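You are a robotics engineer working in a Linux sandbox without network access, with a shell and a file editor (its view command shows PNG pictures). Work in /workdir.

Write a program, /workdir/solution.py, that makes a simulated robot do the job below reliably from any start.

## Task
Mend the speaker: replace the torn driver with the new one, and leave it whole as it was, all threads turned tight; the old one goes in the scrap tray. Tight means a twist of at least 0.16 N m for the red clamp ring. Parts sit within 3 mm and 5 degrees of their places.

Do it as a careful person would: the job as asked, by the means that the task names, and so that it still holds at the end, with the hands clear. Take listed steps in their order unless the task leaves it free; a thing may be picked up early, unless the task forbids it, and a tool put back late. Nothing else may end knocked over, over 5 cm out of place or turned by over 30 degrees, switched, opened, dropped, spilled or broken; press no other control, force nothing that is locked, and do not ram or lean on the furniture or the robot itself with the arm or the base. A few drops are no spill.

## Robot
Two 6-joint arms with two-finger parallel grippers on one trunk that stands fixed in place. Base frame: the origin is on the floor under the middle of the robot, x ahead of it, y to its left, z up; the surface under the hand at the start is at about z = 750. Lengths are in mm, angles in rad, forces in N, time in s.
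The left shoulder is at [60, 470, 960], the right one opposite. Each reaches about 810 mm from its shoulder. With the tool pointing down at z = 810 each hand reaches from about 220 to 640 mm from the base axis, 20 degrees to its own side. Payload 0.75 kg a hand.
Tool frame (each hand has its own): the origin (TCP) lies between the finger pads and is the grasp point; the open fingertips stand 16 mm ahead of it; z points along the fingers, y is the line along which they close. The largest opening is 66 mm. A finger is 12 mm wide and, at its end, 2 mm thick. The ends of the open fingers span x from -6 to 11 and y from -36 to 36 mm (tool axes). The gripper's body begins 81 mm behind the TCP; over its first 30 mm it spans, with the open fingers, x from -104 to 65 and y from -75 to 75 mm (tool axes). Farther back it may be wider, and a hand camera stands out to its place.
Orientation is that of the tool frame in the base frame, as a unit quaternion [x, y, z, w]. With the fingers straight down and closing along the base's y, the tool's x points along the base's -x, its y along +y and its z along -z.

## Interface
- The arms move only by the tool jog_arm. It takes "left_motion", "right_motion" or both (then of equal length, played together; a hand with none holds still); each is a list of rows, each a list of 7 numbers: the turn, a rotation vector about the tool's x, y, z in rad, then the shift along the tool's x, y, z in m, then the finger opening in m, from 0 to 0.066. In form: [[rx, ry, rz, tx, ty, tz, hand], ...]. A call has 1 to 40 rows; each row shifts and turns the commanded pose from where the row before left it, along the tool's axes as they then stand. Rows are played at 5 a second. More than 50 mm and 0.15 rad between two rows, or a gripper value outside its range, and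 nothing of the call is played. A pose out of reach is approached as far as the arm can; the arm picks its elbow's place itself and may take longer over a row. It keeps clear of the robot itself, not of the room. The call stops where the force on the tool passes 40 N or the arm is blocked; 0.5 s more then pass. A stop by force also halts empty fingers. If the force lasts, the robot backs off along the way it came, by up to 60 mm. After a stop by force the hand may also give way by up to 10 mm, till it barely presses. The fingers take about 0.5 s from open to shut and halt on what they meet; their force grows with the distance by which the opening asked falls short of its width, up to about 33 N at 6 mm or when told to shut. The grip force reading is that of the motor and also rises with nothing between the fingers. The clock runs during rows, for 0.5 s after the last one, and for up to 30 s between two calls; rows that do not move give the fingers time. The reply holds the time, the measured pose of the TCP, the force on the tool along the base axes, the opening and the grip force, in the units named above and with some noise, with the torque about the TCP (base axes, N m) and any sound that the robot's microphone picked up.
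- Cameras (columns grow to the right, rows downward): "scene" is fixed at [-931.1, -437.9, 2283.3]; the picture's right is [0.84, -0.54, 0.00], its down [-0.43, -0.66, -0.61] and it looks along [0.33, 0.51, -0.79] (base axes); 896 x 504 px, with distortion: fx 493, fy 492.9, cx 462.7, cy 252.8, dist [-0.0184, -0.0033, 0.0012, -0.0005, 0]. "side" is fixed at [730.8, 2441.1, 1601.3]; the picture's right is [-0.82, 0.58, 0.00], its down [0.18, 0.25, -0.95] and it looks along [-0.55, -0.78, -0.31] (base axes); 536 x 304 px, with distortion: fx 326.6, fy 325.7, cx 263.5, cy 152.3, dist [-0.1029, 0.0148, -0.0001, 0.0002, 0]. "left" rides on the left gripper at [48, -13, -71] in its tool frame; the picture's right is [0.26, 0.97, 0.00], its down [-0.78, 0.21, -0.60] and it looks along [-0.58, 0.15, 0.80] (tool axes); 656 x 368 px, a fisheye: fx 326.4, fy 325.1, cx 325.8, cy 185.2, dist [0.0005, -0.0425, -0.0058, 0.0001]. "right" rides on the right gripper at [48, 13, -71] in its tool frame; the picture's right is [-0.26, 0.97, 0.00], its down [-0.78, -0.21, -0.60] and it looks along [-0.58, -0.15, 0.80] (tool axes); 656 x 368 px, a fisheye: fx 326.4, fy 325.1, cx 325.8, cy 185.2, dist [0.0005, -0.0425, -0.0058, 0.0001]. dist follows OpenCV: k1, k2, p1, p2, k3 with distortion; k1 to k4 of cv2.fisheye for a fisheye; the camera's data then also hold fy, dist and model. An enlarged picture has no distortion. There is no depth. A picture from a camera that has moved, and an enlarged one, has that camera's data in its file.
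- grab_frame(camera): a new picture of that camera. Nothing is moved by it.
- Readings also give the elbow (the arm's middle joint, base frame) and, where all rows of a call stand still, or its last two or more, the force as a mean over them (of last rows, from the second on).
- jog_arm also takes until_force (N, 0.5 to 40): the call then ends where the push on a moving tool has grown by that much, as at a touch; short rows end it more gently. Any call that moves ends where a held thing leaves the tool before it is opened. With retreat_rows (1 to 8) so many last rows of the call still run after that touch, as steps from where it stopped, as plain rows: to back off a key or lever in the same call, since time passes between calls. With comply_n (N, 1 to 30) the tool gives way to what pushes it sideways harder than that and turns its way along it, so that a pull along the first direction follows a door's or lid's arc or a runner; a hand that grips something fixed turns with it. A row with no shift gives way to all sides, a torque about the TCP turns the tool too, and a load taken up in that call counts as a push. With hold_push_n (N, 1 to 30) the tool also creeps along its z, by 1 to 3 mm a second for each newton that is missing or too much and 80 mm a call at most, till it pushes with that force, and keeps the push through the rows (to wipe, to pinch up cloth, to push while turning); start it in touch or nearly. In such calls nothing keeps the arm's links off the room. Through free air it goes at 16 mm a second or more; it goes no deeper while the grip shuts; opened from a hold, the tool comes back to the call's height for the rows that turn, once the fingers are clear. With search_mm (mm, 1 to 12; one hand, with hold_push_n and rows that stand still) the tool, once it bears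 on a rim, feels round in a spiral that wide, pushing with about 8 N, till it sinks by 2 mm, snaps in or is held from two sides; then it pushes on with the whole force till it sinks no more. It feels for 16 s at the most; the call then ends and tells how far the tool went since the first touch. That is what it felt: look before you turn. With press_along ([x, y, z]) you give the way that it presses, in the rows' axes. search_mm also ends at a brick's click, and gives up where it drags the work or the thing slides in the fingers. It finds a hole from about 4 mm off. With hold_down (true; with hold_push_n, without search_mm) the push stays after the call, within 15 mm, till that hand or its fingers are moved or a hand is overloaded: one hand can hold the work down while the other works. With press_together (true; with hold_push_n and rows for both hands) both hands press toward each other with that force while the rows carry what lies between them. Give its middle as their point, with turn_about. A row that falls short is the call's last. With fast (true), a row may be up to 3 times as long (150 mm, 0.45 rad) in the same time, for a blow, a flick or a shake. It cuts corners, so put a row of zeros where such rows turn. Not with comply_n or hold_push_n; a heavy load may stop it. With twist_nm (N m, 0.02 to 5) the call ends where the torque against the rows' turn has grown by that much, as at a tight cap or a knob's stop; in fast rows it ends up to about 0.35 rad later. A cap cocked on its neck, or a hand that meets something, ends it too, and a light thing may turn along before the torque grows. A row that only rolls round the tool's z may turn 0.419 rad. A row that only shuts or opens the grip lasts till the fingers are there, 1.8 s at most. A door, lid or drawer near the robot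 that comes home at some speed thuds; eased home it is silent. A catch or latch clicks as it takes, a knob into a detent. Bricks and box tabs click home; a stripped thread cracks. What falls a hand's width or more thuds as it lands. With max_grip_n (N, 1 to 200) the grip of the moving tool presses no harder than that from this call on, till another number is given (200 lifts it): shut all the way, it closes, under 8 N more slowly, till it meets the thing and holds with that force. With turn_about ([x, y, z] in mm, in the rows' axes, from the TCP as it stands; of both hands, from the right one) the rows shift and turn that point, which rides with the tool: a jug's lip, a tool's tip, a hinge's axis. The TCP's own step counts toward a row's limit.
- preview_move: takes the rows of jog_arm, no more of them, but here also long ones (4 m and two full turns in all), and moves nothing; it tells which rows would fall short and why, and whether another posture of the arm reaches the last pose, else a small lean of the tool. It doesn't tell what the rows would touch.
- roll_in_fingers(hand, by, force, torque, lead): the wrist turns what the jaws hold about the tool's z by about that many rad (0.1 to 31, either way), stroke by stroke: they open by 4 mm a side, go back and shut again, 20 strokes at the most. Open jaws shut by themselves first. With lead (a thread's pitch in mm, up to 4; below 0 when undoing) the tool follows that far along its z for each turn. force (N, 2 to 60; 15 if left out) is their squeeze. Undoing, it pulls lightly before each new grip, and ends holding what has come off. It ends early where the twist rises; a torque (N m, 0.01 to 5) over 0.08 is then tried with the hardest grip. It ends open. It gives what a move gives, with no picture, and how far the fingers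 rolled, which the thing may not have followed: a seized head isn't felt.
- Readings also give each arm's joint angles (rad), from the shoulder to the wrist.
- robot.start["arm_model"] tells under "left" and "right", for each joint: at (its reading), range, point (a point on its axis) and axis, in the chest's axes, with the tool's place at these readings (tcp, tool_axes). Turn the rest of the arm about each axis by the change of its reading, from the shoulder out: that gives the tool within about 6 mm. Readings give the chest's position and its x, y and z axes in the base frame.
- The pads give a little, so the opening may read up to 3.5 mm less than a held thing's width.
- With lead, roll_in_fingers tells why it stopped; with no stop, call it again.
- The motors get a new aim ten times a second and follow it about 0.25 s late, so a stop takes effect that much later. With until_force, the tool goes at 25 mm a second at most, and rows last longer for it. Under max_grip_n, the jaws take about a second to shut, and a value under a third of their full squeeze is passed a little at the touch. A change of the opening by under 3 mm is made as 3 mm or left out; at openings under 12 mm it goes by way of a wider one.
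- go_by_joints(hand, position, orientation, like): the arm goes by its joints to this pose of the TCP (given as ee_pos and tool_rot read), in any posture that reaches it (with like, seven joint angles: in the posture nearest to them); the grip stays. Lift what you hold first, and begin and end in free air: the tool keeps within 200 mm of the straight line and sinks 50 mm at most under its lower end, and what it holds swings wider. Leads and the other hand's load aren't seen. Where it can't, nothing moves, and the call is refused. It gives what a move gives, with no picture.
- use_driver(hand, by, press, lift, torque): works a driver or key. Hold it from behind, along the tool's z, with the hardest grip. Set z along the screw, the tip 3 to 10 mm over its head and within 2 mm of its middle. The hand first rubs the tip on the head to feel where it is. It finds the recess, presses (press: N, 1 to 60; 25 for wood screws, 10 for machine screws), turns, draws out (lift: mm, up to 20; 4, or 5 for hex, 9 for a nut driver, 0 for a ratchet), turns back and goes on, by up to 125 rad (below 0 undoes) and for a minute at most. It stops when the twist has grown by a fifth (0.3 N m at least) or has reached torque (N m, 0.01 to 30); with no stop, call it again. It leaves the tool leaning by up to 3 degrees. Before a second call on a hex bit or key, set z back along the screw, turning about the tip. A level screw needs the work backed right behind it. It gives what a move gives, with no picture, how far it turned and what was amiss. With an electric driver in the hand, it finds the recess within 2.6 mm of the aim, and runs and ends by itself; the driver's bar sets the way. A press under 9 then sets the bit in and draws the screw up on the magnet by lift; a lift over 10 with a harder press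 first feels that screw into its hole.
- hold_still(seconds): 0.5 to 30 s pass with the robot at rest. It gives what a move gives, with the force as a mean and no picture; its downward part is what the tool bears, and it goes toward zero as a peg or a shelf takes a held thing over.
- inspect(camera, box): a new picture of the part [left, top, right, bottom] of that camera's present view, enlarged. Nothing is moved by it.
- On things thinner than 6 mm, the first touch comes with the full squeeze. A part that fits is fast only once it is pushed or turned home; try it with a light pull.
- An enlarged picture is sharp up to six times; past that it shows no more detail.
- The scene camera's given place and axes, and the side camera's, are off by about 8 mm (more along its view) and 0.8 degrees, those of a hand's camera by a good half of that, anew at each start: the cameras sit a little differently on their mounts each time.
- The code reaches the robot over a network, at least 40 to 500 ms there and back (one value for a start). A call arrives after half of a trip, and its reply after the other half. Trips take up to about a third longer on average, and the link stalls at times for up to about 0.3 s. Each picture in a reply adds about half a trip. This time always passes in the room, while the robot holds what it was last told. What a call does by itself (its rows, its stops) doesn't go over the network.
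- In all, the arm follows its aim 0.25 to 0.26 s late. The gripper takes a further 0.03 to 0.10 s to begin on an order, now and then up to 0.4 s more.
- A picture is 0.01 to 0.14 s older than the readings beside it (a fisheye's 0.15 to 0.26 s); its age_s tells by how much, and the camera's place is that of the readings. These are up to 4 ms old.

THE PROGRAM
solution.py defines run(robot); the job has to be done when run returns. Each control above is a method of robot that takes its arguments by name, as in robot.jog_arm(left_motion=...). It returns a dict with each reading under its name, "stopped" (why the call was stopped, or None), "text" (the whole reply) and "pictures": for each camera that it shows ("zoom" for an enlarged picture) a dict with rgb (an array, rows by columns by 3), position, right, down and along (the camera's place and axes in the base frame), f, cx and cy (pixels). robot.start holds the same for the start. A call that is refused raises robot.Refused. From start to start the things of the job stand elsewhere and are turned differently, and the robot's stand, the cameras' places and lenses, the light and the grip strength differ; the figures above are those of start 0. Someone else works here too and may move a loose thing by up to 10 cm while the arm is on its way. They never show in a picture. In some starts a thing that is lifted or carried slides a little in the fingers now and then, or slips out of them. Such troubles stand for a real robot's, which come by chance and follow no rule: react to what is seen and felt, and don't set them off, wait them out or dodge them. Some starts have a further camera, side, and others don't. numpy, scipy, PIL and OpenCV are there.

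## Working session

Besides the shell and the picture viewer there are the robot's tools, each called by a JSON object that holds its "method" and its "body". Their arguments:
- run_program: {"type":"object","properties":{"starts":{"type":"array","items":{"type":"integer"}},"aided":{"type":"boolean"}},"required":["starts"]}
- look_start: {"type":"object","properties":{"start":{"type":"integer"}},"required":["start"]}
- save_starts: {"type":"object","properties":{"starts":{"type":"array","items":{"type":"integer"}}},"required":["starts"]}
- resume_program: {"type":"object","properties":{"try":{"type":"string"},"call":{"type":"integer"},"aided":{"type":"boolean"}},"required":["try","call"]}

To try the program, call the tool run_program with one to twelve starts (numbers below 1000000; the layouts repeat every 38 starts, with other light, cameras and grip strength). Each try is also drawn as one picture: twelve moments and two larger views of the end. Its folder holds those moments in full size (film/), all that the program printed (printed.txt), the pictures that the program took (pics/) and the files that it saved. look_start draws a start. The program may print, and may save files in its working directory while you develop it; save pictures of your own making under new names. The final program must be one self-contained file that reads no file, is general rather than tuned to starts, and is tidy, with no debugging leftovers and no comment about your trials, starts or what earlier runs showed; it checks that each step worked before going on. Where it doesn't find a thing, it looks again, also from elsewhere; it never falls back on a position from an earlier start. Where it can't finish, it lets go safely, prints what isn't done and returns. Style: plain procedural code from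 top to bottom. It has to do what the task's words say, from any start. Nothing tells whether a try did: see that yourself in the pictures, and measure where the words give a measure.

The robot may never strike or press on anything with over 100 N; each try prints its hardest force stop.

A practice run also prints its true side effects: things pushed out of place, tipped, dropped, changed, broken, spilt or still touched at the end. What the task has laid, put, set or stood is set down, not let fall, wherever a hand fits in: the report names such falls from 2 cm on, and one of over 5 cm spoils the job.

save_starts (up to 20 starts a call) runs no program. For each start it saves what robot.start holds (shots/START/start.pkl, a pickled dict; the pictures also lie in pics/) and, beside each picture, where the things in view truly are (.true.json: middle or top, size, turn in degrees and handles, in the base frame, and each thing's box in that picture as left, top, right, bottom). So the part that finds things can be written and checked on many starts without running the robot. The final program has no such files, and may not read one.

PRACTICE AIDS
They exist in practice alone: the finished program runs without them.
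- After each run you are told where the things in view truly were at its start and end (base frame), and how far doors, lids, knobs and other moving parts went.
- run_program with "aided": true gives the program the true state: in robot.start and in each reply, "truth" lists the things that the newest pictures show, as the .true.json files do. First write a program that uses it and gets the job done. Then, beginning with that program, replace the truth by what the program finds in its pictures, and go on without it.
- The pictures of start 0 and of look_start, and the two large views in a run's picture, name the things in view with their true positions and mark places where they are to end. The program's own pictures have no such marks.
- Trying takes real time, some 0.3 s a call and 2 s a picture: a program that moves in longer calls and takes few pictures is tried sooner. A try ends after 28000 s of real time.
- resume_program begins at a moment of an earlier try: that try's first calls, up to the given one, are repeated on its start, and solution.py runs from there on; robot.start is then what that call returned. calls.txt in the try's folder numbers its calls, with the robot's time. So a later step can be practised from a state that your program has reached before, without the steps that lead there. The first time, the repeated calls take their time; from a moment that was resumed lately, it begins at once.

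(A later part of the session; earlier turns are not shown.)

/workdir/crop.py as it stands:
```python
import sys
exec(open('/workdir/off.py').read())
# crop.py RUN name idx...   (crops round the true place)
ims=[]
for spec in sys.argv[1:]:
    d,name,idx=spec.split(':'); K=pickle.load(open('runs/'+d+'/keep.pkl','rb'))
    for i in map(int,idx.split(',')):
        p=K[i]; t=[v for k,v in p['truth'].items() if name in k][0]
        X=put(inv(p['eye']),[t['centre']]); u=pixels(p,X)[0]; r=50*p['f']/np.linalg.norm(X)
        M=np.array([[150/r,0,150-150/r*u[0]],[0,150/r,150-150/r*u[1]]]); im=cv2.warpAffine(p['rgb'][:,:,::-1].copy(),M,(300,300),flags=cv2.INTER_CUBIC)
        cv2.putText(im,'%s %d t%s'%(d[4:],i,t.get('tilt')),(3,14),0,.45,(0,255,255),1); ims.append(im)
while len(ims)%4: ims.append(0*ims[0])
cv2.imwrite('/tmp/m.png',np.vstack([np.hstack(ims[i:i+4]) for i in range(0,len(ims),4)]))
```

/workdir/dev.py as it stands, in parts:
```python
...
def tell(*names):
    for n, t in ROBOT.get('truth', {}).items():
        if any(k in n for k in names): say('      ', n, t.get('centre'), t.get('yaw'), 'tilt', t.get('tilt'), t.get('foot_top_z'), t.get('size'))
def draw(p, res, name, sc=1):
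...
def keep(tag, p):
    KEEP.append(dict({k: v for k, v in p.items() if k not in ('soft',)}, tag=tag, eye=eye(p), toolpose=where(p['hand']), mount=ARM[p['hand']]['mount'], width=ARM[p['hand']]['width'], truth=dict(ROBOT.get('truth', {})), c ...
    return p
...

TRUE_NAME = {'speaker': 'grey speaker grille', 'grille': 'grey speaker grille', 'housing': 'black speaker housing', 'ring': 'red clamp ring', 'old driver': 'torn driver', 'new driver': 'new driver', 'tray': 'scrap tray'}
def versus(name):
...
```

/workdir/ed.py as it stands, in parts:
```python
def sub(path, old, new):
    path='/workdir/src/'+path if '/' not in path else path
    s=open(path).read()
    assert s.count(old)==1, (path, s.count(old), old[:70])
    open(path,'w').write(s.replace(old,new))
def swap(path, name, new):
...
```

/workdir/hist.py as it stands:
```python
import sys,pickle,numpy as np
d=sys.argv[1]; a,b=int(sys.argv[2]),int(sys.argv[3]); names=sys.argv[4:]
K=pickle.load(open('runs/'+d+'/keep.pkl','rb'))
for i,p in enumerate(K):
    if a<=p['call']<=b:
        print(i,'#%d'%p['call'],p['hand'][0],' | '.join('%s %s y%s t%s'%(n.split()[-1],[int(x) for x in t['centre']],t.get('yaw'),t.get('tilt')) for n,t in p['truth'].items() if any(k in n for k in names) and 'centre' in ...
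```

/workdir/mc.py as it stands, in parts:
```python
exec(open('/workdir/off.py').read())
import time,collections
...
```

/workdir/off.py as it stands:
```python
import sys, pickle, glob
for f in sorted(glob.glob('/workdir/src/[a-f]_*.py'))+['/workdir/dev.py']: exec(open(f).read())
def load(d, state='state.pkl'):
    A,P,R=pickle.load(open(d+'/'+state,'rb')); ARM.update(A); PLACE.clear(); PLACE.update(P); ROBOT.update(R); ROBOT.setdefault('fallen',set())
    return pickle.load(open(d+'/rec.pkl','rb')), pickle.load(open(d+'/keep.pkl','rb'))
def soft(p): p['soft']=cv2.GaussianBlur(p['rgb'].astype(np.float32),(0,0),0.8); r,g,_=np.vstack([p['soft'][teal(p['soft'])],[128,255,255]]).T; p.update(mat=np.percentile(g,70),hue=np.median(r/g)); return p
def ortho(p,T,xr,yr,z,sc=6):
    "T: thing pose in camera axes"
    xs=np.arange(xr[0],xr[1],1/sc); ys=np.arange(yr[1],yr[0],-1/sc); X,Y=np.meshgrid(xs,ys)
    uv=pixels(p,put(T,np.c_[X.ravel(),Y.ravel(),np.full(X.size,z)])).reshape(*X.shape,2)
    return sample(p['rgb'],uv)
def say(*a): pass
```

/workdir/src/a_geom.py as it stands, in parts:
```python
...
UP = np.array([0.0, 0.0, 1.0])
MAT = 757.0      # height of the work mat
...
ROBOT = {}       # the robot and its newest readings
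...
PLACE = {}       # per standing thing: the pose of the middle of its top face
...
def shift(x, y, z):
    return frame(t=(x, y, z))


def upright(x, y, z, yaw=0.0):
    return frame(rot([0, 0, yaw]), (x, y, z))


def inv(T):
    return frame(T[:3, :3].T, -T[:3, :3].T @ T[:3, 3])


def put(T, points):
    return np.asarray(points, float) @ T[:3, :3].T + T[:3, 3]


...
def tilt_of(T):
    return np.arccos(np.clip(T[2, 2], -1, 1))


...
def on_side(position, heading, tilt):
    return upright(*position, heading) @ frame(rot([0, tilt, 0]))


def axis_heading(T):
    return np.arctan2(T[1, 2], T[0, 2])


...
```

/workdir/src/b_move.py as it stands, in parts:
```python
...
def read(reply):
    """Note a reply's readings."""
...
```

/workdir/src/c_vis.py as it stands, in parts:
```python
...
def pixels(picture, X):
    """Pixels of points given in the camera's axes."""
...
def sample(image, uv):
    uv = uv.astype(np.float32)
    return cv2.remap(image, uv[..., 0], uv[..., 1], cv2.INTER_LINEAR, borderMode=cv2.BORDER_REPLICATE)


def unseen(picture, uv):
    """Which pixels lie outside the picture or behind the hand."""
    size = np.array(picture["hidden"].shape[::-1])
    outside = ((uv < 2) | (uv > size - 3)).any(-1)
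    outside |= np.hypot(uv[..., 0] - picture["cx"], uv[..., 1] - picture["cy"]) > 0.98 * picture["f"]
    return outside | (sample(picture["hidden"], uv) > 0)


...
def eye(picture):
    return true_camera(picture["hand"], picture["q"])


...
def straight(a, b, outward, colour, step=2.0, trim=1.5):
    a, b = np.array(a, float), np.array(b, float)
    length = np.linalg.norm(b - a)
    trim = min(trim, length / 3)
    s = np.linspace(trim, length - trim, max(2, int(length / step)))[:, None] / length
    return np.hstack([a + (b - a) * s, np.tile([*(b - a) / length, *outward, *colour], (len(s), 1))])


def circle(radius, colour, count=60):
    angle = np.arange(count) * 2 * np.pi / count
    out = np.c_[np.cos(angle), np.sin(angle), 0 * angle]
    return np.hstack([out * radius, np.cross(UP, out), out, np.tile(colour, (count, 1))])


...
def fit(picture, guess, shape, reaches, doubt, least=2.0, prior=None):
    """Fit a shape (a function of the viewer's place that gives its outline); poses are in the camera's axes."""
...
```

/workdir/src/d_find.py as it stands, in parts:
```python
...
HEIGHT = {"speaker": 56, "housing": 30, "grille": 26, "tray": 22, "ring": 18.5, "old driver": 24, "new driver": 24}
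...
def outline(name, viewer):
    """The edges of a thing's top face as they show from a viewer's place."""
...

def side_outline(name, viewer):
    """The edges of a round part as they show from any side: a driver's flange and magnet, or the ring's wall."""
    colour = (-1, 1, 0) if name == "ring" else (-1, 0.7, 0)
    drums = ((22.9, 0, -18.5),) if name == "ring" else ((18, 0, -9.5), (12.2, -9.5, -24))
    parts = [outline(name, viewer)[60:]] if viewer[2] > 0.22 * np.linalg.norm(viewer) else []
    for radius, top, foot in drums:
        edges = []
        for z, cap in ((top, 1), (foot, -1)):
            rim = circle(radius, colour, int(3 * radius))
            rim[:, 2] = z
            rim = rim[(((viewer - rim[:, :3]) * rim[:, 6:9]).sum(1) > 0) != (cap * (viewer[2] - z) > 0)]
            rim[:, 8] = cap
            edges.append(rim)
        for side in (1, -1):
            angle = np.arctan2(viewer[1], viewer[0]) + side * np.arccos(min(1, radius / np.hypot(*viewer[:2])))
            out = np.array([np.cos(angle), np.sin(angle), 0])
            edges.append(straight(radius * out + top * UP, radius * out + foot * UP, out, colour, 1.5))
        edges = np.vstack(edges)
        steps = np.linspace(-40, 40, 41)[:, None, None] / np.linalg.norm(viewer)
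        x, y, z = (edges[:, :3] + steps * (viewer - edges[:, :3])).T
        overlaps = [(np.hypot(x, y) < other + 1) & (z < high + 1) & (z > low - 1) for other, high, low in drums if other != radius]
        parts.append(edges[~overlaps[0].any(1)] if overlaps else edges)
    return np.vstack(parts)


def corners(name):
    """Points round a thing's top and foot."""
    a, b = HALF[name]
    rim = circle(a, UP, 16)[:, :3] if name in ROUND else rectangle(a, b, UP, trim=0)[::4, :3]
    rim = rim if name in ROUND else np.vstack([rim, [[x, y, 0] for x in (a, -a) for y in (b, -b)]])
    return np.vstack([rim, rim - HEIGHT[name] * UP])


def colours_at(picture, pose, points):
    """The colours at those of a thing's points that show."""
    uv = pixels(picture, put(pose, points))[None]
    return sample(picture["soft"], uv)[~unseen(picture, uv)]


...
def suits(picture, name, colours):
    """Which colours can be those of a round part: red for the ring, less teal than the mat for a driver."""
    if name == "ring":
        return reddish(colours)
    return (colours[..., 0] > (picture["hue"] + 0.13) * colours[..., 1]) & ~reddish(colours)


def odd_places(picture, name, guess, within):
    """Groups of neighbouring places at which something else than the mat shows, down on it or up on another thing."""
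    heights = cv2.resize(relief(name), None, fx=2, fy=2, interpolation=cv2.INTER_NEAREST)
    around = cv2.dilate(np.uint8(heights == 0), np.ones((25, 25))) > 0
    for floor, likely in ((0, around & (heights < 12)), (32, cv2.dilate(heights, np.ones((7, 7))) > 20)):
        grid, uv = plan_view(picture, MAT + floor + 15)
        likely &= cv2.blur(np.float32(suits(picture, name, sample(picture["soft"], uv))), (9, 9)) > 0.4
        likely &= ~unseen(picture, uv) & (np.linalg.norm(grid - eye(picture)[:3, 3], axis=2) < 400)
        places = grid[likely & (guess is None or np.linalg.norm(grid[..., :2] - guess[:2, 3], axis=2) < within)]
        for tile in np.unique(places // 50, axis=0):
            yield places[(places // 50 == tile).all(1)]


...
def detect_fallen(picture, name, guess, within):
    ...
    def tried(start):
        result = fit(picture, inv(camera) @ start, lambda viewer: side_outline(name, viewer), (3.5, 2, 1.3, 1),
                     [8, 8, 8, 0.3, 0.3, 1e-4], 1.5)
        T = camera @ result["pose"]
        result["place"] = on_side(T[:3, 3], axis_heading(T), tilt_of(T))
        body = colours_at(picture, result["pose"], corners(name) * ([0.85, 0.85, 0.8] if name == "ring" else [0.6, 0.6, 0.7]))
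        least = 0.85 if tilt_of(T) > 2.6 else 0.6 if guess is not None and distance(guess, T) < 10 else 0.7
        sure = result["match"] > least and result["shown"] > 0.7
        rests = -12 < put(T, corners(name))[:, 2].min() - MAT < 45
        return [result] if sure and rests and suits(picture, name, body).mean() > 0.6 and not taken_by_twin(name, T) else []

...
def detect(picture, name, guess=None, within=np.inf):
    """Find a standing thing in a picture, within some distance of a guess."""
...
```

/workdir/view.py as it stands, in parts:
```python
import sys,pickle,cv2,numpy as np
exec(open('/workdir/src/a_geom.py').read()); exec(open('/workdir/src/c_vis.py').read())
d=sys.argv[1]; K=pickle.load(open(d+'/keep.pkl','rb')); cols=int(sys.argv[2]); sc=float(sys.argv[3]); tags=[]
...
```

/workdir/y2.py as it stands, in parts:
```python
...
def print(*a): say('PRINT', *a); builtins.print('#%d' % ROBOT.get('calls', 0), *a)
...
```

```bash
cd /workdir; for s in 37 3 4 0 2 36; do echo == $s; python - <<E
import pickle
K=pickle.load(open('runs/037_start$s/keep.pkl','rb'))
p=K[-1]; print(len(K),{n:(t.get('centre'),t.get('tilt')) for n,t in p['truth'].items() if any(k in n for k in ('driver','ring','grille','housing'))})
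E
done; grep -n "detect new" runs/037_start4/log.txt | tail -22 | head -3;  grep -n "detect new" runs/037_start0/log.txt | tail -24 | head -4; grep -n "detect old" runs/037_start3/log.txt | tail -22 | head -2
```

```text
== 37
83 {'black speaker housing': ([360.0, 51.0, 777.0], 0), 'new driver': ([476.0, 163.0, 769.0], 0), 'grey speaker grille': ([358.0, 201.0, 770.0], 0), 'red clamp ring': ([525.0, 239.0, 766.0], 0), 'torn driver': ([421.0, 59.0, 769.0], 180)}
== 3
82 {'black speaker housing': ([345.0, 49.0, 777.0], 0), 'new driver': ([394.0, 208.0, 769.0], 0), 'grey speaker grille': ([516.0, -97.0, 770.0], 0), 'red clamp ring': ([462.0, 85.0, 766.0], 0), 'torn driver': ([437.0, 40.0, 769.0], 180)}
== 4
90 {'black speaker housing': ([348.0, -62.0, 777.0], 0), 'new driver': ([438.0, 17.0, 769.0], 180), 'grey speaker grille': ([530.0, -151.0, 770.0], 0), 'red clamp ring': ([456.0, -122.0, 766.0], 0), 'torn driver': ([410.0, -217.0, 773.0], 0)}
== 0
120 {'black speaker housing': ([363.0, 65.0, 777.0], 0), 'new driver': ([354.0, -50.0, 769.0], 180), 'grey speaker grille': ([527.0, 159.0, 770.0], 0), 'red clamp ring': ([470.0, 72.0, 766.0], 0), 'torn driver': ([419.0, -214.0, 773.0], 0)}
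== 2
245 {'black speaker housing': ([336.0, -70.0, 777.0], 0), 'new driver': ([334.0, -48.0, 794.0], 0), 'grey speaker grille': ([530.0, -163.0, 770.0], 0), 'red clamp ring': ([450.0, -52.0, 766.0], 180), 'torn driver': ([421.0, -205.0, 773.0], 0)}
== 36
100 {'black speaker housing': ([357.0, 60.0, 777.0], 0), 'new driver': ([358.0, 82.0, 794.0], 0), 'grey speaker grille': ([426.0, 149.0, 770.0], 0), 'red clamp ring': ([555.0, 122.0, 766.0], 180), 'torn driver': ([421.0, -213.0, 773.0], 0)}
356:      detect new driver pic 68 None 
358:      detect new driver pic 69 None 
360:      detect new driver pic 70 None 
454:      detect new driver pic 96 None 
459:      detect new driver pic 97 0.91 1.00 [356.7 -48.1 755.8 y-100] moved [11.9   0.96 -3.92]
469:      detect new driver pic 98 None 
471:      detect new driver pic 99 None 
331:      detect old driver pic 60 None 
333:      detect old driver pic 61 None 
```

```bash
cd /workdir; python crop.py 037_start37:torn:61,62,63,66 037_start3:torn:60,61 "037_start4:new d:68,69" "037_start0:new d:95,96,97,98" 037_start2:ring:200,201 037_start36:ring:80,81
```

```text
(no output)
```

View /tmp/m.png

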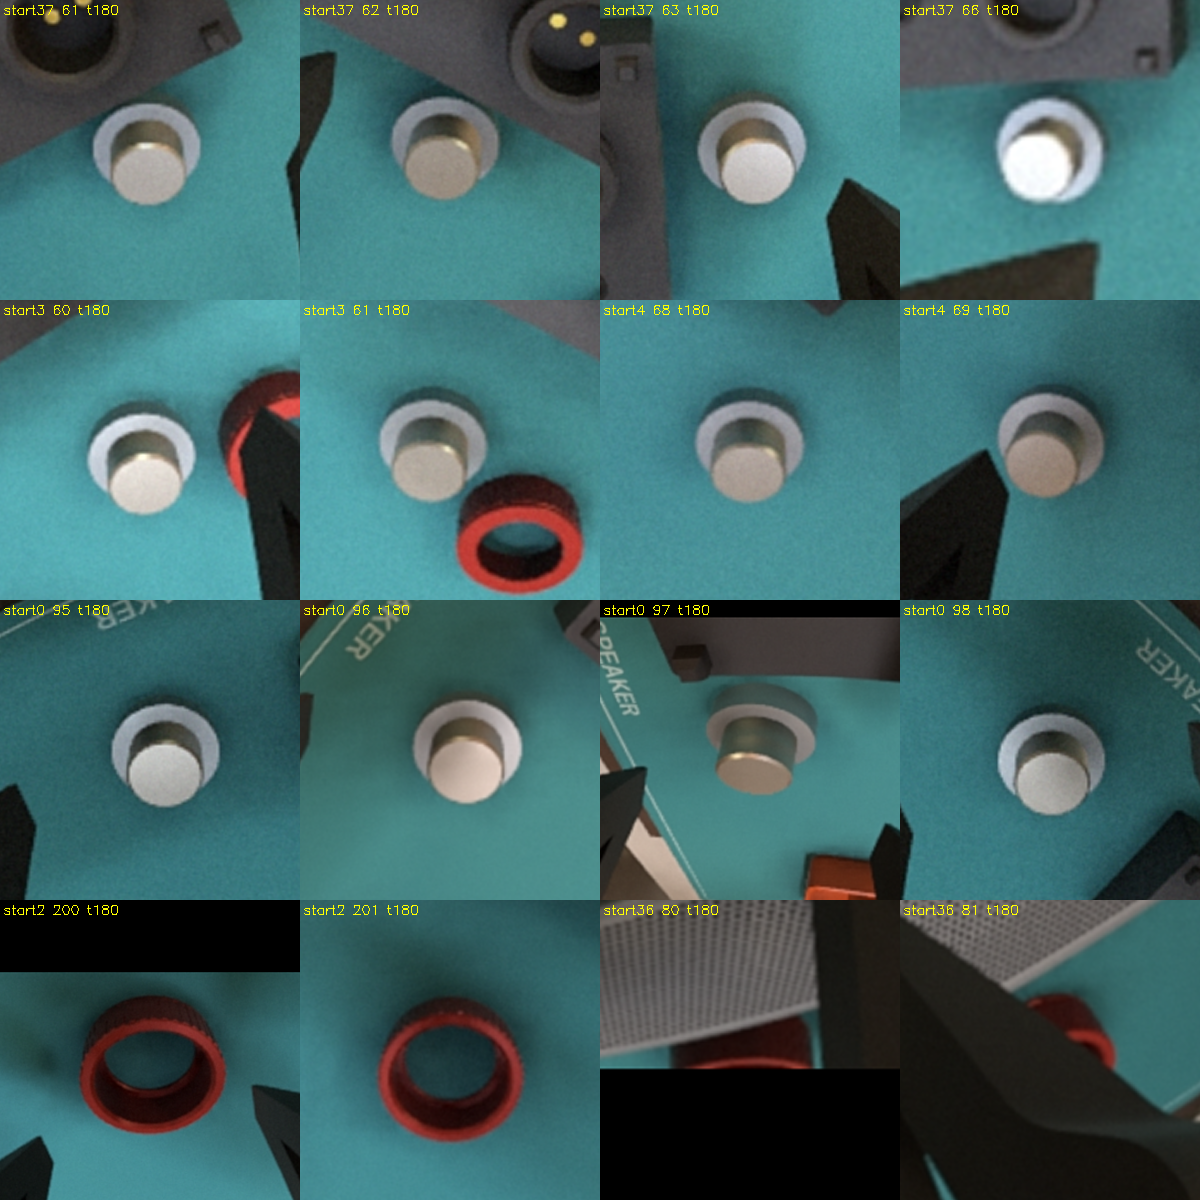

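```bash
cd /workdir; for s in 36 2 5; do echo == $s; grep -n "DROP\|PRINT" runs/037_start$s/log.txt | cut -c1-120 | head -14; done; grep -n "spot_aside =\|stand_up\|way_to_stand =" runs/037_start36/log.txt | cut -c1-150 | head -20; python hist.py 037_start36 100 400 ring | awk '{k=$5 $6 $7 $9; if (k!=p) print; p=k}'
```

```text
== 36
127:DROP grille [436.1 145.2 845.0 y-94]
128:PRINT Once more: DROPPED the grille
221:DROP ring [416.1 98.8 835.3 y113]
222:PRINT Once more: DROPPED the ring
261:DROP ring [466.6 119.3 811.2 y-3]
262:PRINT Once more: DROPPED the ring
297:DROP old driver [336.6 4.5 825.8 y-99]
298:PRINT Once more: DROPPED the old driver
402:DROP new driver [355.9 176.0 792.8 y-2]
403:PRINT Once more: DROPPED the new driver
467:PRINT Once more: the ring is not where it was
512:PRINT Once more: no hand can take the ring as it lies
525:PRINT Once more: no hand can take the ring as it lies
538:PRINT Once more: no hand can take the ring as it lies
== 2
221:DROP ring [335.8 -141.8 820.6 y118]
222:PRINT Once more: DROPPED the ring
306:PRINT Once more: the ring is not where it was
337:DROP old driver [349.2 -72.4 825.1 y-87]
338:PRINT Once more: DROPPED the old driver
390:PRINT Once more: the old driver is not where it was
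405:PRINT Once more: the old driver has moved
432:PRINT Once more: the old driver slipped out of the fingers
534:DROP new driver [342.8 44.3 793.6 y-4]
535:PRINT Once more: DROPPED the new driver
642:PRINT Once more: the ring is not where it was
670:PRINT Once more: the ring is not where it was
697:PRINT Once more: the ring is not where it was
725:PRINT Once more: the ring is not where it was
== 5
248:DROP old driver [437.0 -176.5 820.3 y-81]
249:PRINT Once more: DROPPED the old driver
340:PRINT Once more: the new driver is not where it was
352:PRINT Once more: the new driver has moved
377:PRINT Once more: the new driver slipped out of the fingers
410:DROP new driver [417.3 77.8 791.3 y102]
411:PRINT Once more: DROPPED the new driver
513:DROP ring [456.7 -115.4 815.9 y143]
514:PRINT Once more: DROPPED the ring
737:DROP grille [443.0 -108.0 841.7 y-74]
738:PRINT Once more: DROPPED the grille
808:PRINT Once more: no hand can bring the grille to its place
849:PRINT Once more: no hand can bring the grille to its place
890:PRINT Once more: no hand can bring the grille to its place
122:#107 << spot_aside = [526.0 164.0 783.0 y-94]
216:#174 << spot_aside = [526.0 140.0 775.5 y113]
255:#194 << spot_aside = [526.0 140.0 775.5 y-2]
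311:#231 t528 >> stand_up old driver
316:#234 <<< way_to_stand = (left,54,(0.61,-0.25,5),[454.0 8.0 786.4 y171])
456:#331 t729 >> stand_up ring
463:#333 <<< way_to_stand = (left,53,(2.95,0,2.50),[538.0 116.0 783.4 y-96])
473:#343 t766 >> stand_up ring
480:#345 <<< way_to_stand = (left,53,(0.19,0,2.50),[538.0 116.0 790.0 y-176])
505:#368 t830 >> stand_up ring
518:#375 t846 >> stand_up ring
531:#382 t864 >> stand_up ring
544:#389 t880 >> stand_up ring
557:#396 t898 >> stand_up ring
570:#403 t915 >> stand_up ring
583:#410 t933 >> stand_up ring
596:#417 t950 >> stand_up ring
609:#424 t968 >> stand_up ring
36 #116 l ring [355, 85, 800] y-92.0 t0
41 #138 l ring [356, 84, 800] y-63.0 t0
42 #145 l ring [356, 84, 801] y-153.0 t0
43 #154 l ring [356, 84, 802] y152.0 t0
44 #165 l ring [357, 83, 803] y103.0 t0
45 #171 l ring [358, 82, 814] y54.0 t1
46 #172 l ring [358, 82, 815] y54.0 t1
47 #183 l ring [410, 102, 794] y-101.0 t5
51 #194 l ring [410, 102, 794] y-101.0 t6
52 #205 l ring [513, 115, 766] y-94.0 t180
88 #364 l ring [555, 122, 766] y-101.0 t180
```

```bash
cd /workdir; cp -r src old/src_ctx8; cat ed.py; python - <<'E'
from ed import *
swap('d_find','side_outline','''def side_outline(name, viewer):
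    """The edges of a round part as they show from any side: a driver's flange and magnet, or the ring's wall."""
    colour = (-1, 1, 0) if name == "ring" else (-1, 0.7, 0)
    drums = ((22.9, 0, -18.5),) if name == "ring" else ((18, 0, -9.5), (12.2, -9.5, -24))
    if viewer[2] < -0.7 * np.linalg.norm(viewer):
        return underside(name, viewer)
    parts = [outline(name, viewer)[60:]] if viewer[2] > 0.22 * np.linalg.norm(viewer) else []
    for radius, top, foot in drums:
        edges = []
        for z, cap in ((top, 1), (foot, -1)):
            rim = circle(radius, colour, int(3 * radius), z)
            rim = rim[(((viewer - rim[:, :3]) * rim[:, 6:9]).sum(1) > 0) != (cap * (viewer[2] - z) > 0)]
            rim[:, 8] = cap
            edges.append(rim)
        for side in (1, -1):
            angle = np.arctan2(viewer[1], viewer[0]) + side * np.arccos(min(1, radius / np.hypot(*viewer[:2])))
            out = np.array([np.cos(angle), np.sin(angle), 0])
            edges.append(straight(radius * out + top * UP, radius * out + foot * UP, out, colour, 1.5))
        edges = np.vstack(edges)
        for other in [drum for drum in drums if drum[0] != radius]:
            edges = clear_of(edges, viewer, *other)
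        parts.append(edges)
    return np.vstack(parts)
''')
sub('d_find','def side_outline(name, viewer):','''def clear_of(edges, viewer, radius, top, foot):
    """Those edges that show neither before nor behind a drum."""
    steps = np.linspace(-40, 40, 41)[:, None, None] / np.linalg.norm(viewer)
    x, y, z = (edges[:, :3] + steps * (viewer - edges[:, :3])).T
    return edges[~((np.hypot(x, y) < radius + 1) & (z < top + 1) & (z > foot - 1)).any(1)]


def underside(name, viewer):
    """The edges of a round part's faces as they show from below."""
    if name == "ring":
        return np.vstack([circle(22.8, (-1, 1, 0), 60, -18.5), circle(18.4, (1, -1, 0), 60, -18.5)])
    flange = clear_of(circle(18, (-1, 0, 0), 70, -9.5), viewer, 12.2, -9.5, -24)
    return np.vstack([flange, circle(12, (-1, 0, 0), 50, -24)])


def side_outline(name, viewer):''')
sub('c_vis','def circle(radius, colour, count=60):','def circle(radius, colour, count=60, z=0.0):')
sub('c_vis','np.hstack([out * radius, np.cross','np.hstack([out * radius + z * UP, np.cross')
E
cat > overtest.py <<'E'
exec(open('/workdir/off.py').read())
import time
SETS=[('037_start37','old driver',61,68),('037_start3','old driver',60,66),('037_start4','new driver',68,74),('037_start0','new driver',93,101),('037_start2','ring',44,52),('037_start2','ring',198,203),('037_start36','ring',52,54),('037_start36','ring',84,92),('037_start3','ring',45,56)]
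sel=[int(x) for x in sys.argv[1:]] or range(len(SETS))
for d,n,a,b in [SETS[k] for k in sel]:
    R,K=load('runs/'+d); out=[]; t0=time.time(); cnt=0
    for i in range(a,b+1):
        p=soft(K[i]); t=p['truth'][TRUE_NAME[n]]; c=np.array(t['centre'])
        for m,tn in TRUE_NAME.items():
            if m not in ('speaker',n) and tn in p['truth']:
                q=p['truth'][tn]; off=(PLACE['tray'][:2,3]-p['truth']['scrap tray']['centre'][:2]); PLACE[m]=upright(*(q['centre'][:2]+off),q['foot_top_z'][1]-10*(m=='housing'),np.radians(q['yaw']))
        PLACE.pop('speaker',None)
        X=put(inv(eye(p)),[c]); 
        if X[0,2]<20 or unseen(p,pixels(p,X)[None])[0,0]: continue
        ROBOT['fallen']={n}; g=upright(c[0]+30*(i%2),c[1]-20*(i%2),MAT+HEIGHT[n]); PLACE[n]=g; cnt+=1
        r=detect(p,n,g,130)
        out.append('%d(%d,t%d):'%(i,np.linalg.norm(X),t['tilt'])+('-' if r is None else '%.2f e%.0f dz%.0f t%.0f'%(r['match'],np.linalg.norm(put(r['place'],[0,0,-HEIGHT[n]/2])[:2]-c[:2]),put(r['place'],[0,0,-HEIGHT[n]/2])[2]-c[2],np.degrees(tilt_of(r['place'])))))
    print(d,'%.1fs'%((time.time()-t0)/max(cnt,1)),' | '.join(out),flush=True)
E
(timeout 500 python overtest.py 0 1 2 3 > /tmp/a.txt 2>&1 &  timeout 500 python overtest.py 4 5 6 7 8 > /tmp/b.txt 2>&1; wait); cat /tmp/a.txt /tmp/b.txt
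```

```text
def sub(path, old, new):
    path='/workdir/src/'+path if '/' not in path else path
    s=open(path).read()
    assert s.count(old)==1, (path, s.count(old), old[:70])
    open(path,'w').write(s.replace(old,new))
def swap(path, name, new):
    "replace a top-level function"
    import re
    path='/workdir/src/'+path
    s=open(path).read()
    m=re.search(r'^def %s\(.*?(?=^\S|\Z)(?<=\n)' % name + '', s[s.index('def %s('%name):].replace('def %s('%name,'def %s('%name,1), re.S|re.M) if False else None
    a=s.index('\ndef %s('%name)+1
    m=re.search(r'\n\n\n(?=\S)', s[a:])
    b=a+m.end() if m else len(s)
    new=new.strip('\n')
    open(path,'w').write(s[:a]+(new+('\n\n\n' if m else '\n') if new else '')+s[b:])
037_start37 4.6s 61(210,t180):- | 62(209,t180):- | 63(198,t180):- | 64(213,t180):- | 66(388,t180):- | 67(357,t180):-
037_start3 4.1s 60(208,t180):- | 61(214,t180):- | 62(185,t180):- | 63(204,t180):- | 66(365,t180):-
037_start4 2.7s 68(206,t180):- | 69(192,t180):- | 70(201,t180):- | 71(197,t180):- | 74(364,t180):-
037_start0 4.8s 93(184,t180):- | 94(185,t180):- | 95(187,t180):- | 96(188,t180):- | 97(152,t180):- | 98(186,t180):- | 99(188,t180):- | 100(188,t180):- | 101(188,t180):-
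037_start2 1.7s 44(102,t0):0.78 e7 dz-0 t0 | 45(101,t0):- | 46(100,t0):0.79 e7 dz0 t0 | 47(104,t1):0.89 e7 dz0 t0 | 48(104,t1):0.89 e7 dz0 t0 | 49(168,t90):0.93 e8 dz1 t89 | 50(190,t90):0.86 e7 dz0 t90 | 51(168,t90):0.91 e7 dz1 t89 | 52(149,t90):0.87 e7 dz1 t89
037_start2 1.5s 198(318,t180):0.70 e7 dz1 t10 | 199(394,t180):0.97 e7 dz6 t0 | 200(120,t180):- | 201(184,t180):-
037_start36 1.3s 52(205,t180):0.95 e6 dz1 t179
037_start36 1.3s 84(183,t180):- | 85(138,t180):- | 86(181,t180):- | 87(142,t180):- | 88(185,t180):- | 89(212,t180):0.95 e6 dz1 t179 | 91(189,t180):- | 92(179,t180):-
037_start3 0.9s 45(107,t1):0.93 e7 dz-0 t0 | 46(181,t35):0.78 e7 dz1 t34 | 48(182,t35):0.82 e7 dz1 t34 | 49(157,t35):0.82 e6 dz1 t34 | 50(193,t0):0.93 e6 dz2 t0 | 52(194,t0):0.93 e6 dz2 t0 | 53(137,t0):0.90 e6 dz2 t0 | 54(103,t0):0.89 e6 dz1 t0 | 55(192,t0):0.94 e6 dz1 t0Traceback (most recent call last):
  File "<stdin>", line 2, in <module>
  File "/workdir/ed.py", line 10, in swap
    s=open(path).read()
      ~~~~^^^^^^
FileNotFoundError: [Errno 2] No such file or directory: '/workdir/src/d_find'
```

```bash
cd /workdir; python - <<'E'
from ed import *
swap('d_find.py','side_outline','''def clear_of(edges, viewer, radius, top, foot):
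    """Those edges that show neither before nor behind a drum."""
    steps = np.linspace(-40, 40, 41)[:, None, None] / np.linalg.norm(viewer)
    x, y, z = (edges[:, :3] + steps * (viewer - edges[:, :3])).T
    return edges[~((np.hypot(x, y) < radius + 1) & (z < top + 1) & (z > foot - 1)).any(1)]


def underside(name, viewer):
    """The edges of a round part's faces as they show from below."""
    if name == "ring":
        return np.vstack([circle(22.8, (-1, 1, 0), 60, -18.5), circle(18.4, (1, -1, 0), 60, -18.5)])
    flange = clear_of(circle(18, (-1, 0, 0), 70, -9.5), viewer, 12.2, -9.5, -24)
    return np.vstack([flange, circle(12, (-1, 0, 0), 50, -24)])


def side_outline(name, viewer):
    """The edges of a round part as they show from any side: a driver's flange and magnet, or the ring's wall."""
    if viewer[2] < -0.7 * np.linalg.norm(viewer):
        return underside(name, viewer)
    colour = (-1, 1, 0) if name == "ring" else (-1, 0.7, 0)
    drums = ((22.9, 0, -18.5),) if name == "ring" else ((18, 0, -9.5), (12.2, -9.5, -24))
    parts = [outline(name, viewer)[60:]] if viewer[2] > 0.22 * np.linalg.norm(viewer) else []
    for radius, top, foot in drums:
        edges = []
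        for z, cap in ((top, 1), (foot, -1)):
            rim = circle(radius, colour, int(3 * radius), z)
            rim = rim[(((viewer - rim[:, :3]) * rim[:, 6:9]).sum(1) > 0) != (cap * (viewer[2] - z) > 0)]
            rim[:, 8] = cap
            edges.append(rim)
        for side in (1, -1):
            angle = np.arctan2(viewer[1], viewer[0]) + side * np.arccos(min(1, radius / np.hypot(*viewer[:2])))
            out = np.array([np.cos(angle), np.sin(angle), 0])
            edges.append(straight(radius * out + top * UP, radius * out + foot * UP, out, colour, 1.5))
        edges = np.vstack(edges)
        for other in [drum for drum in drums if drum[0] != radius]:
            edges = clear_of(edges, viewer, *other)
        parts.append(edges)
    return np.vstack(parts)
''')
sub('c_vis.py','def circle(radius, colour, count=60):','def circle(radius, colour, count=60, z=0.0):')
sub('c_vis.py','np.hstack([out * radius, np.cross','np.hstack([out * radius + z * UP, np.cross')
E
sed -i "s/('037_start2','ring',44,52)/('037_start2','ring',49,62)/" overtest.py
(timeout 500 python overtest.py 0 1 2 3 > /tmp/a.txt 2>&1 &  timeout 500 python overtest.py 4 5 6 7 8 > /tmp/b.txt 2>&1; wait); cat /tmp/a.txt /tmp/b.txt
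```

```text
037_start37 7.7s 61(210,t180):- | 62(209,t180):0.89 e2 dz1 t179 | 63(198,t180):- | 64(213,t180):0.88 e2 dz1 t178 | 66(388,t180):0.86 e1 dz1 t178 | 67(357,t180):-
037_start3 5.9s 60(208,t180):- | 61(214,t180):0.87 e6 dz1 t178 | 62(185,t180):- | 63(204,t180):0.86 e6 dz0 t178 | 66(365,t180):-
037_start4 4.7s 68(206,t180):- | 69(192,t180):- | 70(201,t180):- | 71(197,t180):- | 74(364,t180):0.89 e1 dz-3 t176
037_start0 4.7s 93(184,t180):- | 94(185,t180):- | 95(187,t180):- | 96(188,t180):- | 97(152,t180):- | 98(186,t180):- | 99(188,t180):- | 100(188,t180):- | 101(188,t180):-
037_start2 2.5s 49(168,t90):0.93 e8 dz1 t89 | 50(190,t90):0.86 e7 dz0 t90 | 51(168,t90):0.91 e7 dz1 t89 | 52(149,t90):0.87 e7 dz1 t89 | 53(186,t180):- | 54(188,t180):- | 55(193,t180):- | 56(213,t180):- | 59(411,t180):0.85 e11 dz7 t0 | 60(188,t180):- | 61(187,t180):- | 62(189,t180):-
037_start2 2.7s 198(318,t180):0.70 e7 dz1 t10 | 199(394,t180):0.97 e7 dz6 t0 | 200(120,t180):- | 201(184,t180):-
037_start36 2.3s 52(205,t180):-
037_start36 2.1s 84(183,t180):- | 85(138,t180):- | 86(181,t180):- | 87(142,t180):- | 88(185,t180):- | 89(212,t180):- | 91(189,t180):- | 92(179,t180):-
037_start3 1.4s 45(107,t1):0.93 e7 dz-0 t0 | 46(181,t35):0.80 e7 dz1 t34 | 48(182,t35):0.82 e7 dz1 t34 | 49(157,t35):0.82 e6 dz1 t34 | 50(193,t0):0.93 e6 dz2 t0 | 52(194,t0):0.93 e6 dz2 t0 | 53(137,t0):0.90 e6 dz2 t0 | 54(103,t0):0.89 e6 dz1 t0 | 55(192,t0):0.94 e6 dz1 t0
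```

```bash
cd /workdir; cat > overdbg.py <<'E'
exec(open('/workdir/off.py').read())
ims=[]
for d,n,i in [('037_start37','old driver',61),('037_start4','new driver',68),('037_start0','new driver',96),('037_start0','new driver',97),('037_start2','ring',53),('037_start2','ring',200),('037_start36','ring',52),('037_start36','ring',88)]:
    R,K=load('runs/'+d); p=soft(K[i]); t=p['truth'][TRUE_NAME[n]]; c=np.array(t['centre'],float)
    c[:2]+=(PLACE['tray'][:2,3]-p['truth']['scrap tray']['centre'][:2])
    T=on_side(c,0,np.pi)@shift(0,0,HEIGHT[n]/2)
    best=max([fit(p,inv(eye(p))@shift(x,y,0)@T,lambda v:side_outline(n,v),(3.5,2,1.3,1),[8,8,8,.3,.3,1e-4],1.5) for x in (-4,0,4) for y in (-4,0,4)],key=lambda r:r['match'])
    r=best; Tt=eye(p)@r['pose']; body=colours_at(p,r['pose'],corners(n)*([0.85,.85,.8] if n=='ring' else [.6,.6,.7]))
    print(d,i,'%.2f %.2f tilt %.0f'%(r['match'],r['shown'],np.degrees(tilt_of(Tt))),Tt[:3,3],'suits',suits(p,n,body).mean())
    u=pixels(p,put(r['pose'],[[0,0,-12]]))[0]; s=400/(70*p['f']/np.linalg.norm(r['pose'][:3,3]))
    M=np.array([[s,0,200-s*u[0]],[0,s,200-s*u[1]]]); im=cv2.warpAffine(p['rgb'][:,:,::-1].copy(),M,(400,400),flags=cv2.INTER_CUBIC)
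    for v in pixels(p,put(r['pose'],r['outline'][:,:3])): cv2.circle(im,tuple(np.int32(np.round(M@[*v,1]))),1,(0,255,0),-1)
    ims.append(im)
cv2.imwrite('/tmp/m.png',np.vstack([np.hstack(ims[:4]),np.hstack(ims[4:])]))
E
timeout 300 python overdbg.py
```

```text
037_start37 61 0.87 1.00 tilt 179 [421.62  57.19 757.42] suits 1.0
037_start4 68 0.82 1.00 tilt 179 [438.36  16.58 757.56] suits 1.0
037_start0 96 0.78 1.00 tilt 177 [357.64 -46.6  757.96] suits 1.0
037_start0 97 0.92 1.00 tilt 179 [356.7  -48.27 755.7 ] suits 1.0
037_start2 53 0.88 1.00 tilt 179 [453.71 -49.49 760.67] suits 0.9375
037_start2 200 0.78 1.00 tilt 179 [453.85 -49.67 759.23] suits 0.96875
037_start36 52 0.97 1.00 tilt 179 [513.13 111.44 760.39] suits 0.96875
037_start36 88 0.95 1.00 tilt 180 [556.7  117.9  760.25] suits 1.0
```

View /tmp/m.png

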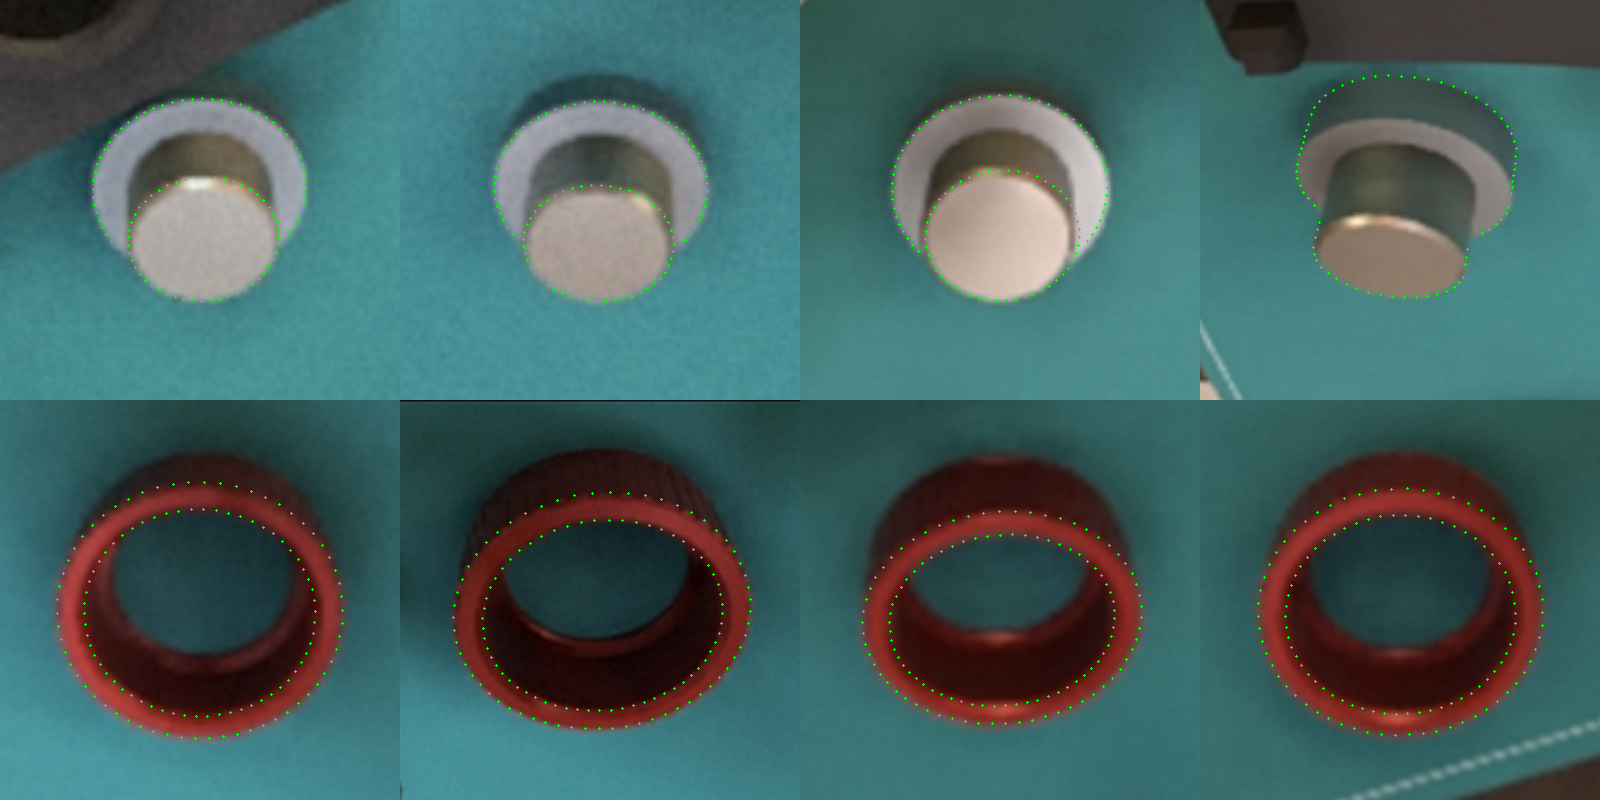

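```bash
cd /workdir; cat > overfit.py <<'E'
exec(open('/workdir/off.py').read())
S=[('037_start37','old driver',(61,62,63,64)),('037_start3','old driver',(60,62)),('037_start4','new driver',(68,69)),('037_start0','new driver',(94,96)),('037_start2','ring',(53,54,55,200,201)),('037_start36','ring',(52,84,85,86,88))]
D=[]
for d,n,I in S:
    R,K=load('runs/'+d)
    for i in I:
        p=soft(K[i]); t=p['truth'][TRUE_NAME[n]]; c=np.array(t['centre'],float); c[:2]+=(PLACE['tray'][:2,3]-p['truth']['scrap tray']['centre'][:2])
        T=on_side(c,0,np.pi)@shift(0,0,HEIGHT[n]/2)
        best=max([fit(p,inv(eye(p))@shift(x,y,0)@T,lambda v:side_outline(n,v),(3.5,2,1.3,1),[8,8,8,.3,.3,1e-4],1.5) for x in (-4,0,4) for y in (-4,0,4)],key=lambda r:r['match'])
        D.append((n,p,eye(p),best['pose']))
def test(ring,f):
    out=[]
    for n,p,E,T in D:
        if (n=='ring')==ring:
            r=fit(p,T,f,(2,1.3,1),[8,8,8,.3,.3,1e-4],1.5); out.append((r['match'],(E@r['pose'])[2,3]))
    out=np.array(out); return '%.2f min %.2f z %.1f'%(out[:,0].mean(),out[:,0].min(),out[:,1].mean())
for a,b in ((22.8,18.4),(23,18.4),(23,18.7),(23,19),(23.2,19.3)): print('ring',a,b,test(True,lambda v:np.vstack([circle(a,(-1,1,0),60,-18.5),circle(b,(1,-1,0),60,-18.5)])))
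for m in (11.4,11.7,12,12.3):
  for z in (-9,-9.5,-10): print('drv',m,z,test(False,lambda v:np.vstack([clear_of(circle(18,(-1,0,0),70,z),v,12.2,-9.5,-24),circle(m,(-1,0,0),50,-24)])))
E
timeout 400 python overfit.py
```

```text
ring 22.8 18.4 0.88 min 0.77 z 760.4
ring 23 18.4 0.85 min 0.78 z 759.3
ring 23 18.7 0.87 min 0.71 z 759.0
ring 23 19 0.78 min 0.59 z 758.8
ring 23.2 19.3 0.75 min 0.57 z 757.6
drv 11.4 -9 0.91 min 0.83 z 758.8
drv 11.4 -9.5 0.90 min 0.83 z 759.2
drv 11.4 -10 0.88 min 0.83 z 759.6
drv 11.7 -9 0.87 min 0.81 z 757.9
drv 11.7 -9.5 0.87 min 0.81 z 758.4
drv 11.7 -10 0.86 min 0.82 z 758.7
drv 12 -9 0.81 min 0.74 z 756.6
drv 12 -9.5 0.84 min 0.78 z 757.6
drv 12 -10 0.83 min 0.78 z 758.1
drv 12.3 -9 0.76 min 0.71 z 755.4
drv 12.3 -9.5 0.77 min 0.73 z 756.5
drv 12.3 -10 0.78 min 0.74 z 757.4
```

```bash
cd /workdir; python - <<'E'
from ed import *
sub('d_find.py','circle(18.4, (1, -1, 0), 60, -18.5)','circle(18.5, (1, -1, 0), 60, -18.5)')
sub('d_find.py','circle(12, (-1, 0, 0), 50, -24)','circle(11.5, (-1, 0, 0), 50, -24)')
sub('d_find.py','''    if viewer[2] < -0.7 * np.linalg.norm(viewer):
        return underside(name, viewer)
''','''    facing = (viewer[2] + 9) / np.linalg.norm(viewer)
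    if facing < -0.68:
        return underside(name, viewer)
''')
sub('d_find.py','''    parts = [outline(name, viewer)[60:]] if viewer[2] > 0.22 * np.linalg.norm(viewer) else []
''','''    parts = [outline(name, viewer)[60:]] if facing > 0.26 else []
    parts += [underside(name, viewer)[60:]] if facing < -0.26 and name == "ring" else []
''')
sub('d_find.py','''        likely &= cv2.blur(np.float32(suits(picture, name, sample(picture["soft"], uv))), (9, 9)) > 0.4
''','''        window, share = (21, 0.22) if name == "ring" else (9, 0.4)
        likely &= cv2.blur(np.float32(suits(picture, name, sample(picture["soft"], uv))), (window, window)) > share
''')
sub('d_find.py','least = 0.85 if tilt_of(T) > 2.6 else 0.6 if guess','least = 0.6 if guess')
E
(timeout 550 python overtest.py 0 1 2 3 > /tmp/a.txt 2>&1 &  timeout 550 python overtest.py 4 5 6 7 8 > /tmp/b.txt 2>&1; wait); cat /tmp/a.txt /tmp/b.txt
```

```text
037_start37 7.2s 61(210,t180):0.86 e1 dz2 t179 | 62(209,t180):0.91 e2 dz2 t178 | 63(198,t180):0.87 e1 dz2 t179 | 64(213,t180):0.92 e2 dz2 t179 | 66(388,t180):0.93 e1 dz2 t180 | 67(357,t180):0.88 e1 dz3 t180
037_start3 6.8s 60(208,t180):0.92 e5 dz2 t180 | 61(214,t180):0.90 e6 dz2 t179 | 62(185,t180):0.89 e5 dz2 t178 | 63(204,t180):0.93 e6 dz2 t180 | 66(365,t180):0.87 e5 dz3 t180
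037_start4 5.9s 68(206,t180):0.91 e1 dz2 t179 | 69(192,t180):0.91 e2 dz1 t179 | 70(201,t180):0.88 e1 dz2 t179 | 71(197,t180):0.89 e1 dz1 t179 | 74(364,t180):0.96 e2 dz-1 t179
037_start0 6.7s 93(184,t180):0.89 e5 dz2 t178 | 94(185,t180):0.83 e5 dz2 t179 | 95(187,t180):0.93 e5 dz2 t179 | 96(188,t180):0.86 e6 dz2 t179 | 97(152,t180):- | 98(186,t180):0.92 e5 dz2 t178 | 99(188,t180):0.83 e5 dz2 t179 | 100(188,t180):0.89 e6 dz2 t179 | 101(188,t180):0.86 e5 dz3 t179
037_start2 3.1s 49(168,t90):- | 50(190,t90):0.86 e7 dz0 t90 | 51(168,t90):- | 52(149,t90):0.87 e7 dz1 t89 | 53(186,t180):0.91 e4 dz4 t179 | 54(188,t180):0.91 e6 dz5 t179 | 55(193,t180):0.88 e6 dz4 t179 | 56(213,t180):0.95 e6 dz3 t180 | 59(411,t180):0.83 e7 dz1 t0 | 60(188,t180):- | 61(187,t180):0.93 e6 dz4 t179 | 62(189,t180):0.92 e6 dz4 t179
037_start2 2.8s 198(318,t180):0.79 e3 dz6 t178 | 199(394,t180):0.97 e7 dz6 t0 | 200(120,t180):0.72 e5 dz3 t179 | 201(184,t180):-
037_start36 2.3s 52(205,t180):0.88 e4 dz3 t180
037_start36 2.2s 84(183,t180):0.91 e4 dz3 t179 | 85(138,t180):0.84 e6 dz3 t179 | 86(181,t180):0.87 e4 dz3 t180 | 87(142,t180):0.88 e5 dz3 t178 | 88(185,t180):0.93 e4 dz3 t180 | 89(212,t180):0.91 e7 dz3 t179 | 91(189,t180):0.93 e4 dz4 t180 | 92(179,t180):0.91 e5 dz3 t180
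037_start3 1.6s 45(107,t1):0.93 e7 dz-0 t0 | 46(181,t35):0.80 e7 dz1 t34 | 48(182,t35):0.82 e7 dz1 t34 | 49(157,t35):0.82 e6 dz1 t34 | 50(193,t0):0.93 e6 dz2 t0 | 52(194,t0):0.93 e6 dz2 t0 | 53(137,t0):0.90 e6 dz2 t0 | 54(103,t0):0.89 e6 dz1 t0 | 55(192,t0):0.94 e6 dz1 t0
```

```bash
cd /workdir; cat > overdbg.py <<'E'
exec(open('/workdir/off.py').read())
ims=[]
for d,n,i in [('037_start2','ring',49),('037_start2','ring',51),('037_start2','ring',50),('037_start2','ring',52),('037_start2','ring',60),('037_start2','ring',201),('037_start2','ring',200),('037_start2','ring',59)]:
    R,K=load('runs/'+d); p=soft(K[i]); t=p['truth'][TRUE_NAME[n]]; c=np.array(t['centre'],float)
    c[:2]+=(PLACE['tray'][:2,3]-p['truth']['scrap tray']['centre'][:2])
    Ts=[on_side(c,h,np.radians(t['tilt']))@shift(0,0,HEIGHT[n]/2) for h in (np.arange(0,6.28,.4) if t['tilt']<170 else [0])]
    rs=[fit(p,inv(eye(p))@shift(x,y,0)@T,lambda v:side_outline(n,v),(3.5,2,1.3,1),[8,8,8,.3,.3,1e-4],1.5) for T in Ts for x,y in ((0,0),(3,3),(-3,3),(0,-4))]
    r=max(rs,key=lambda r:r['match']); Tt=eye(p)@r['pose']; body=colours_at(p,r['pose'],corners(n)*([0.85,.85,.8] if n=='ring' else [.6,.6,.7]))
    v=inv(r['pose'])[:3,3]
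    print(d,i,'%.2f %.2f tilt %.0f head %.0f facing %.2f'%(r['match'],r['shown'],np.degrees(tilt_of(Tt)),np.degrees(axis_heading(Tt)),(v[2]+9)/np.linalg.norm(v)),Tt[:3,3],'suits',suits(p,n,body).mean(),'near',[round(float(np.linalg.norm(P-c,axis=1).min())) for P in odd_places(p,n,None,1e9)])
    u=pixels(p,put(r['pose'],[[0,0,-12]]))[0]; s=400/(70*p['f']/np.linalg.norm(r['pose'][:3,3]))
    M=np.array([[s,0,200-s*u[0]],[0,s,200-s*u[1]]]); im=cv2.warpAffine(p['rgb'][:,:,::-1].copy(),M,(400,400),flags=cv2.INTER_CUBIC)
    for v in pixels(p,put(r['pose'],r['outline'][:,:3])): cv2.circle(im,tuple(np.int32(np.round(M@[*v,1]))),1,(0,255,0),-1)
    ims.append(im)
cv2.imwrite('/tmp/m.png',np.vstack([np.hstack(ims[:4]),np.hstack(ims[4:])]))
E
timeout 300 python overdbg.py
```

```text
037_start2 49 0.59 1.00 tilt 89 head 72 facing -0.33 [ 322.12 -132.54  782.38] suits 0.96875 near [25, 70, 13, 8, 125, 86, 59, 30, 144, 79, 174, 184, 24, 127, 85, 61, 64, 138, 107]
037_start2 51 0.56 1.00 tilt 92 head -108 facing 0.33 [ 315.71 -150.62  781.98] suits 0.65625 near [25, 13, 8, 125, 85, 31, 30, 144, 174, 180, 24, 127, 85, 81, 138, 105]
037_start2 50 0.96 0.83 tilt 91 head 71 facing -0.03 [ 320.7  -132.63  781.88] suits 1.0 near [25, 109, 13, 8, 125, 81, 56, 67, 144, 79, 174, 164, 154, 129, 24, 85, 61, 60, 102, 83, 82]
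037_start2 52 0.85 1.00 tilt 89 head 72 facing -0.02 [ 321.57 -132.47  782.11] suits 1.0 near [27, 25, 13, 8, 143, 82, 59, 71, 144, 79, 174, 164, 153, 24, 85, 61, 60, 102, 83, 82]
037_start2 60 0.88 1.00 tilt 179 head -0 facing -0.86 [454.19 -49.56 760.76] suits 0.9375 near [204, 206, 234, 268, 94, 13, 12, 155, 121, 96, 7, 6, 159, 111, 100, 158, 110, 101]
037_start2 201 0.88 1.00 tilt 179 head -30 facing -0.87 [454.   -49.6  761.13] suits 0.9375 near [91, 10, 10, 154, 114, 93, 7, 6, 157, 110, 99, 157, 109, 98]
037_start2 200 0.72 1.00 tilt 179 head 23 facing -0.78 [453.94 -49.34 759.34] suits 0.96875 near [257, 219, 198, 201, 280, 235, 208, 199, 218, 10, 10, 95, 7, 6, 159, 167]
037_start2 59 0.61 0.95 tilt 178 head -81 facing -0.79 [452.93 -50.03 754.55] suits 1.0 near [15, 12]
```

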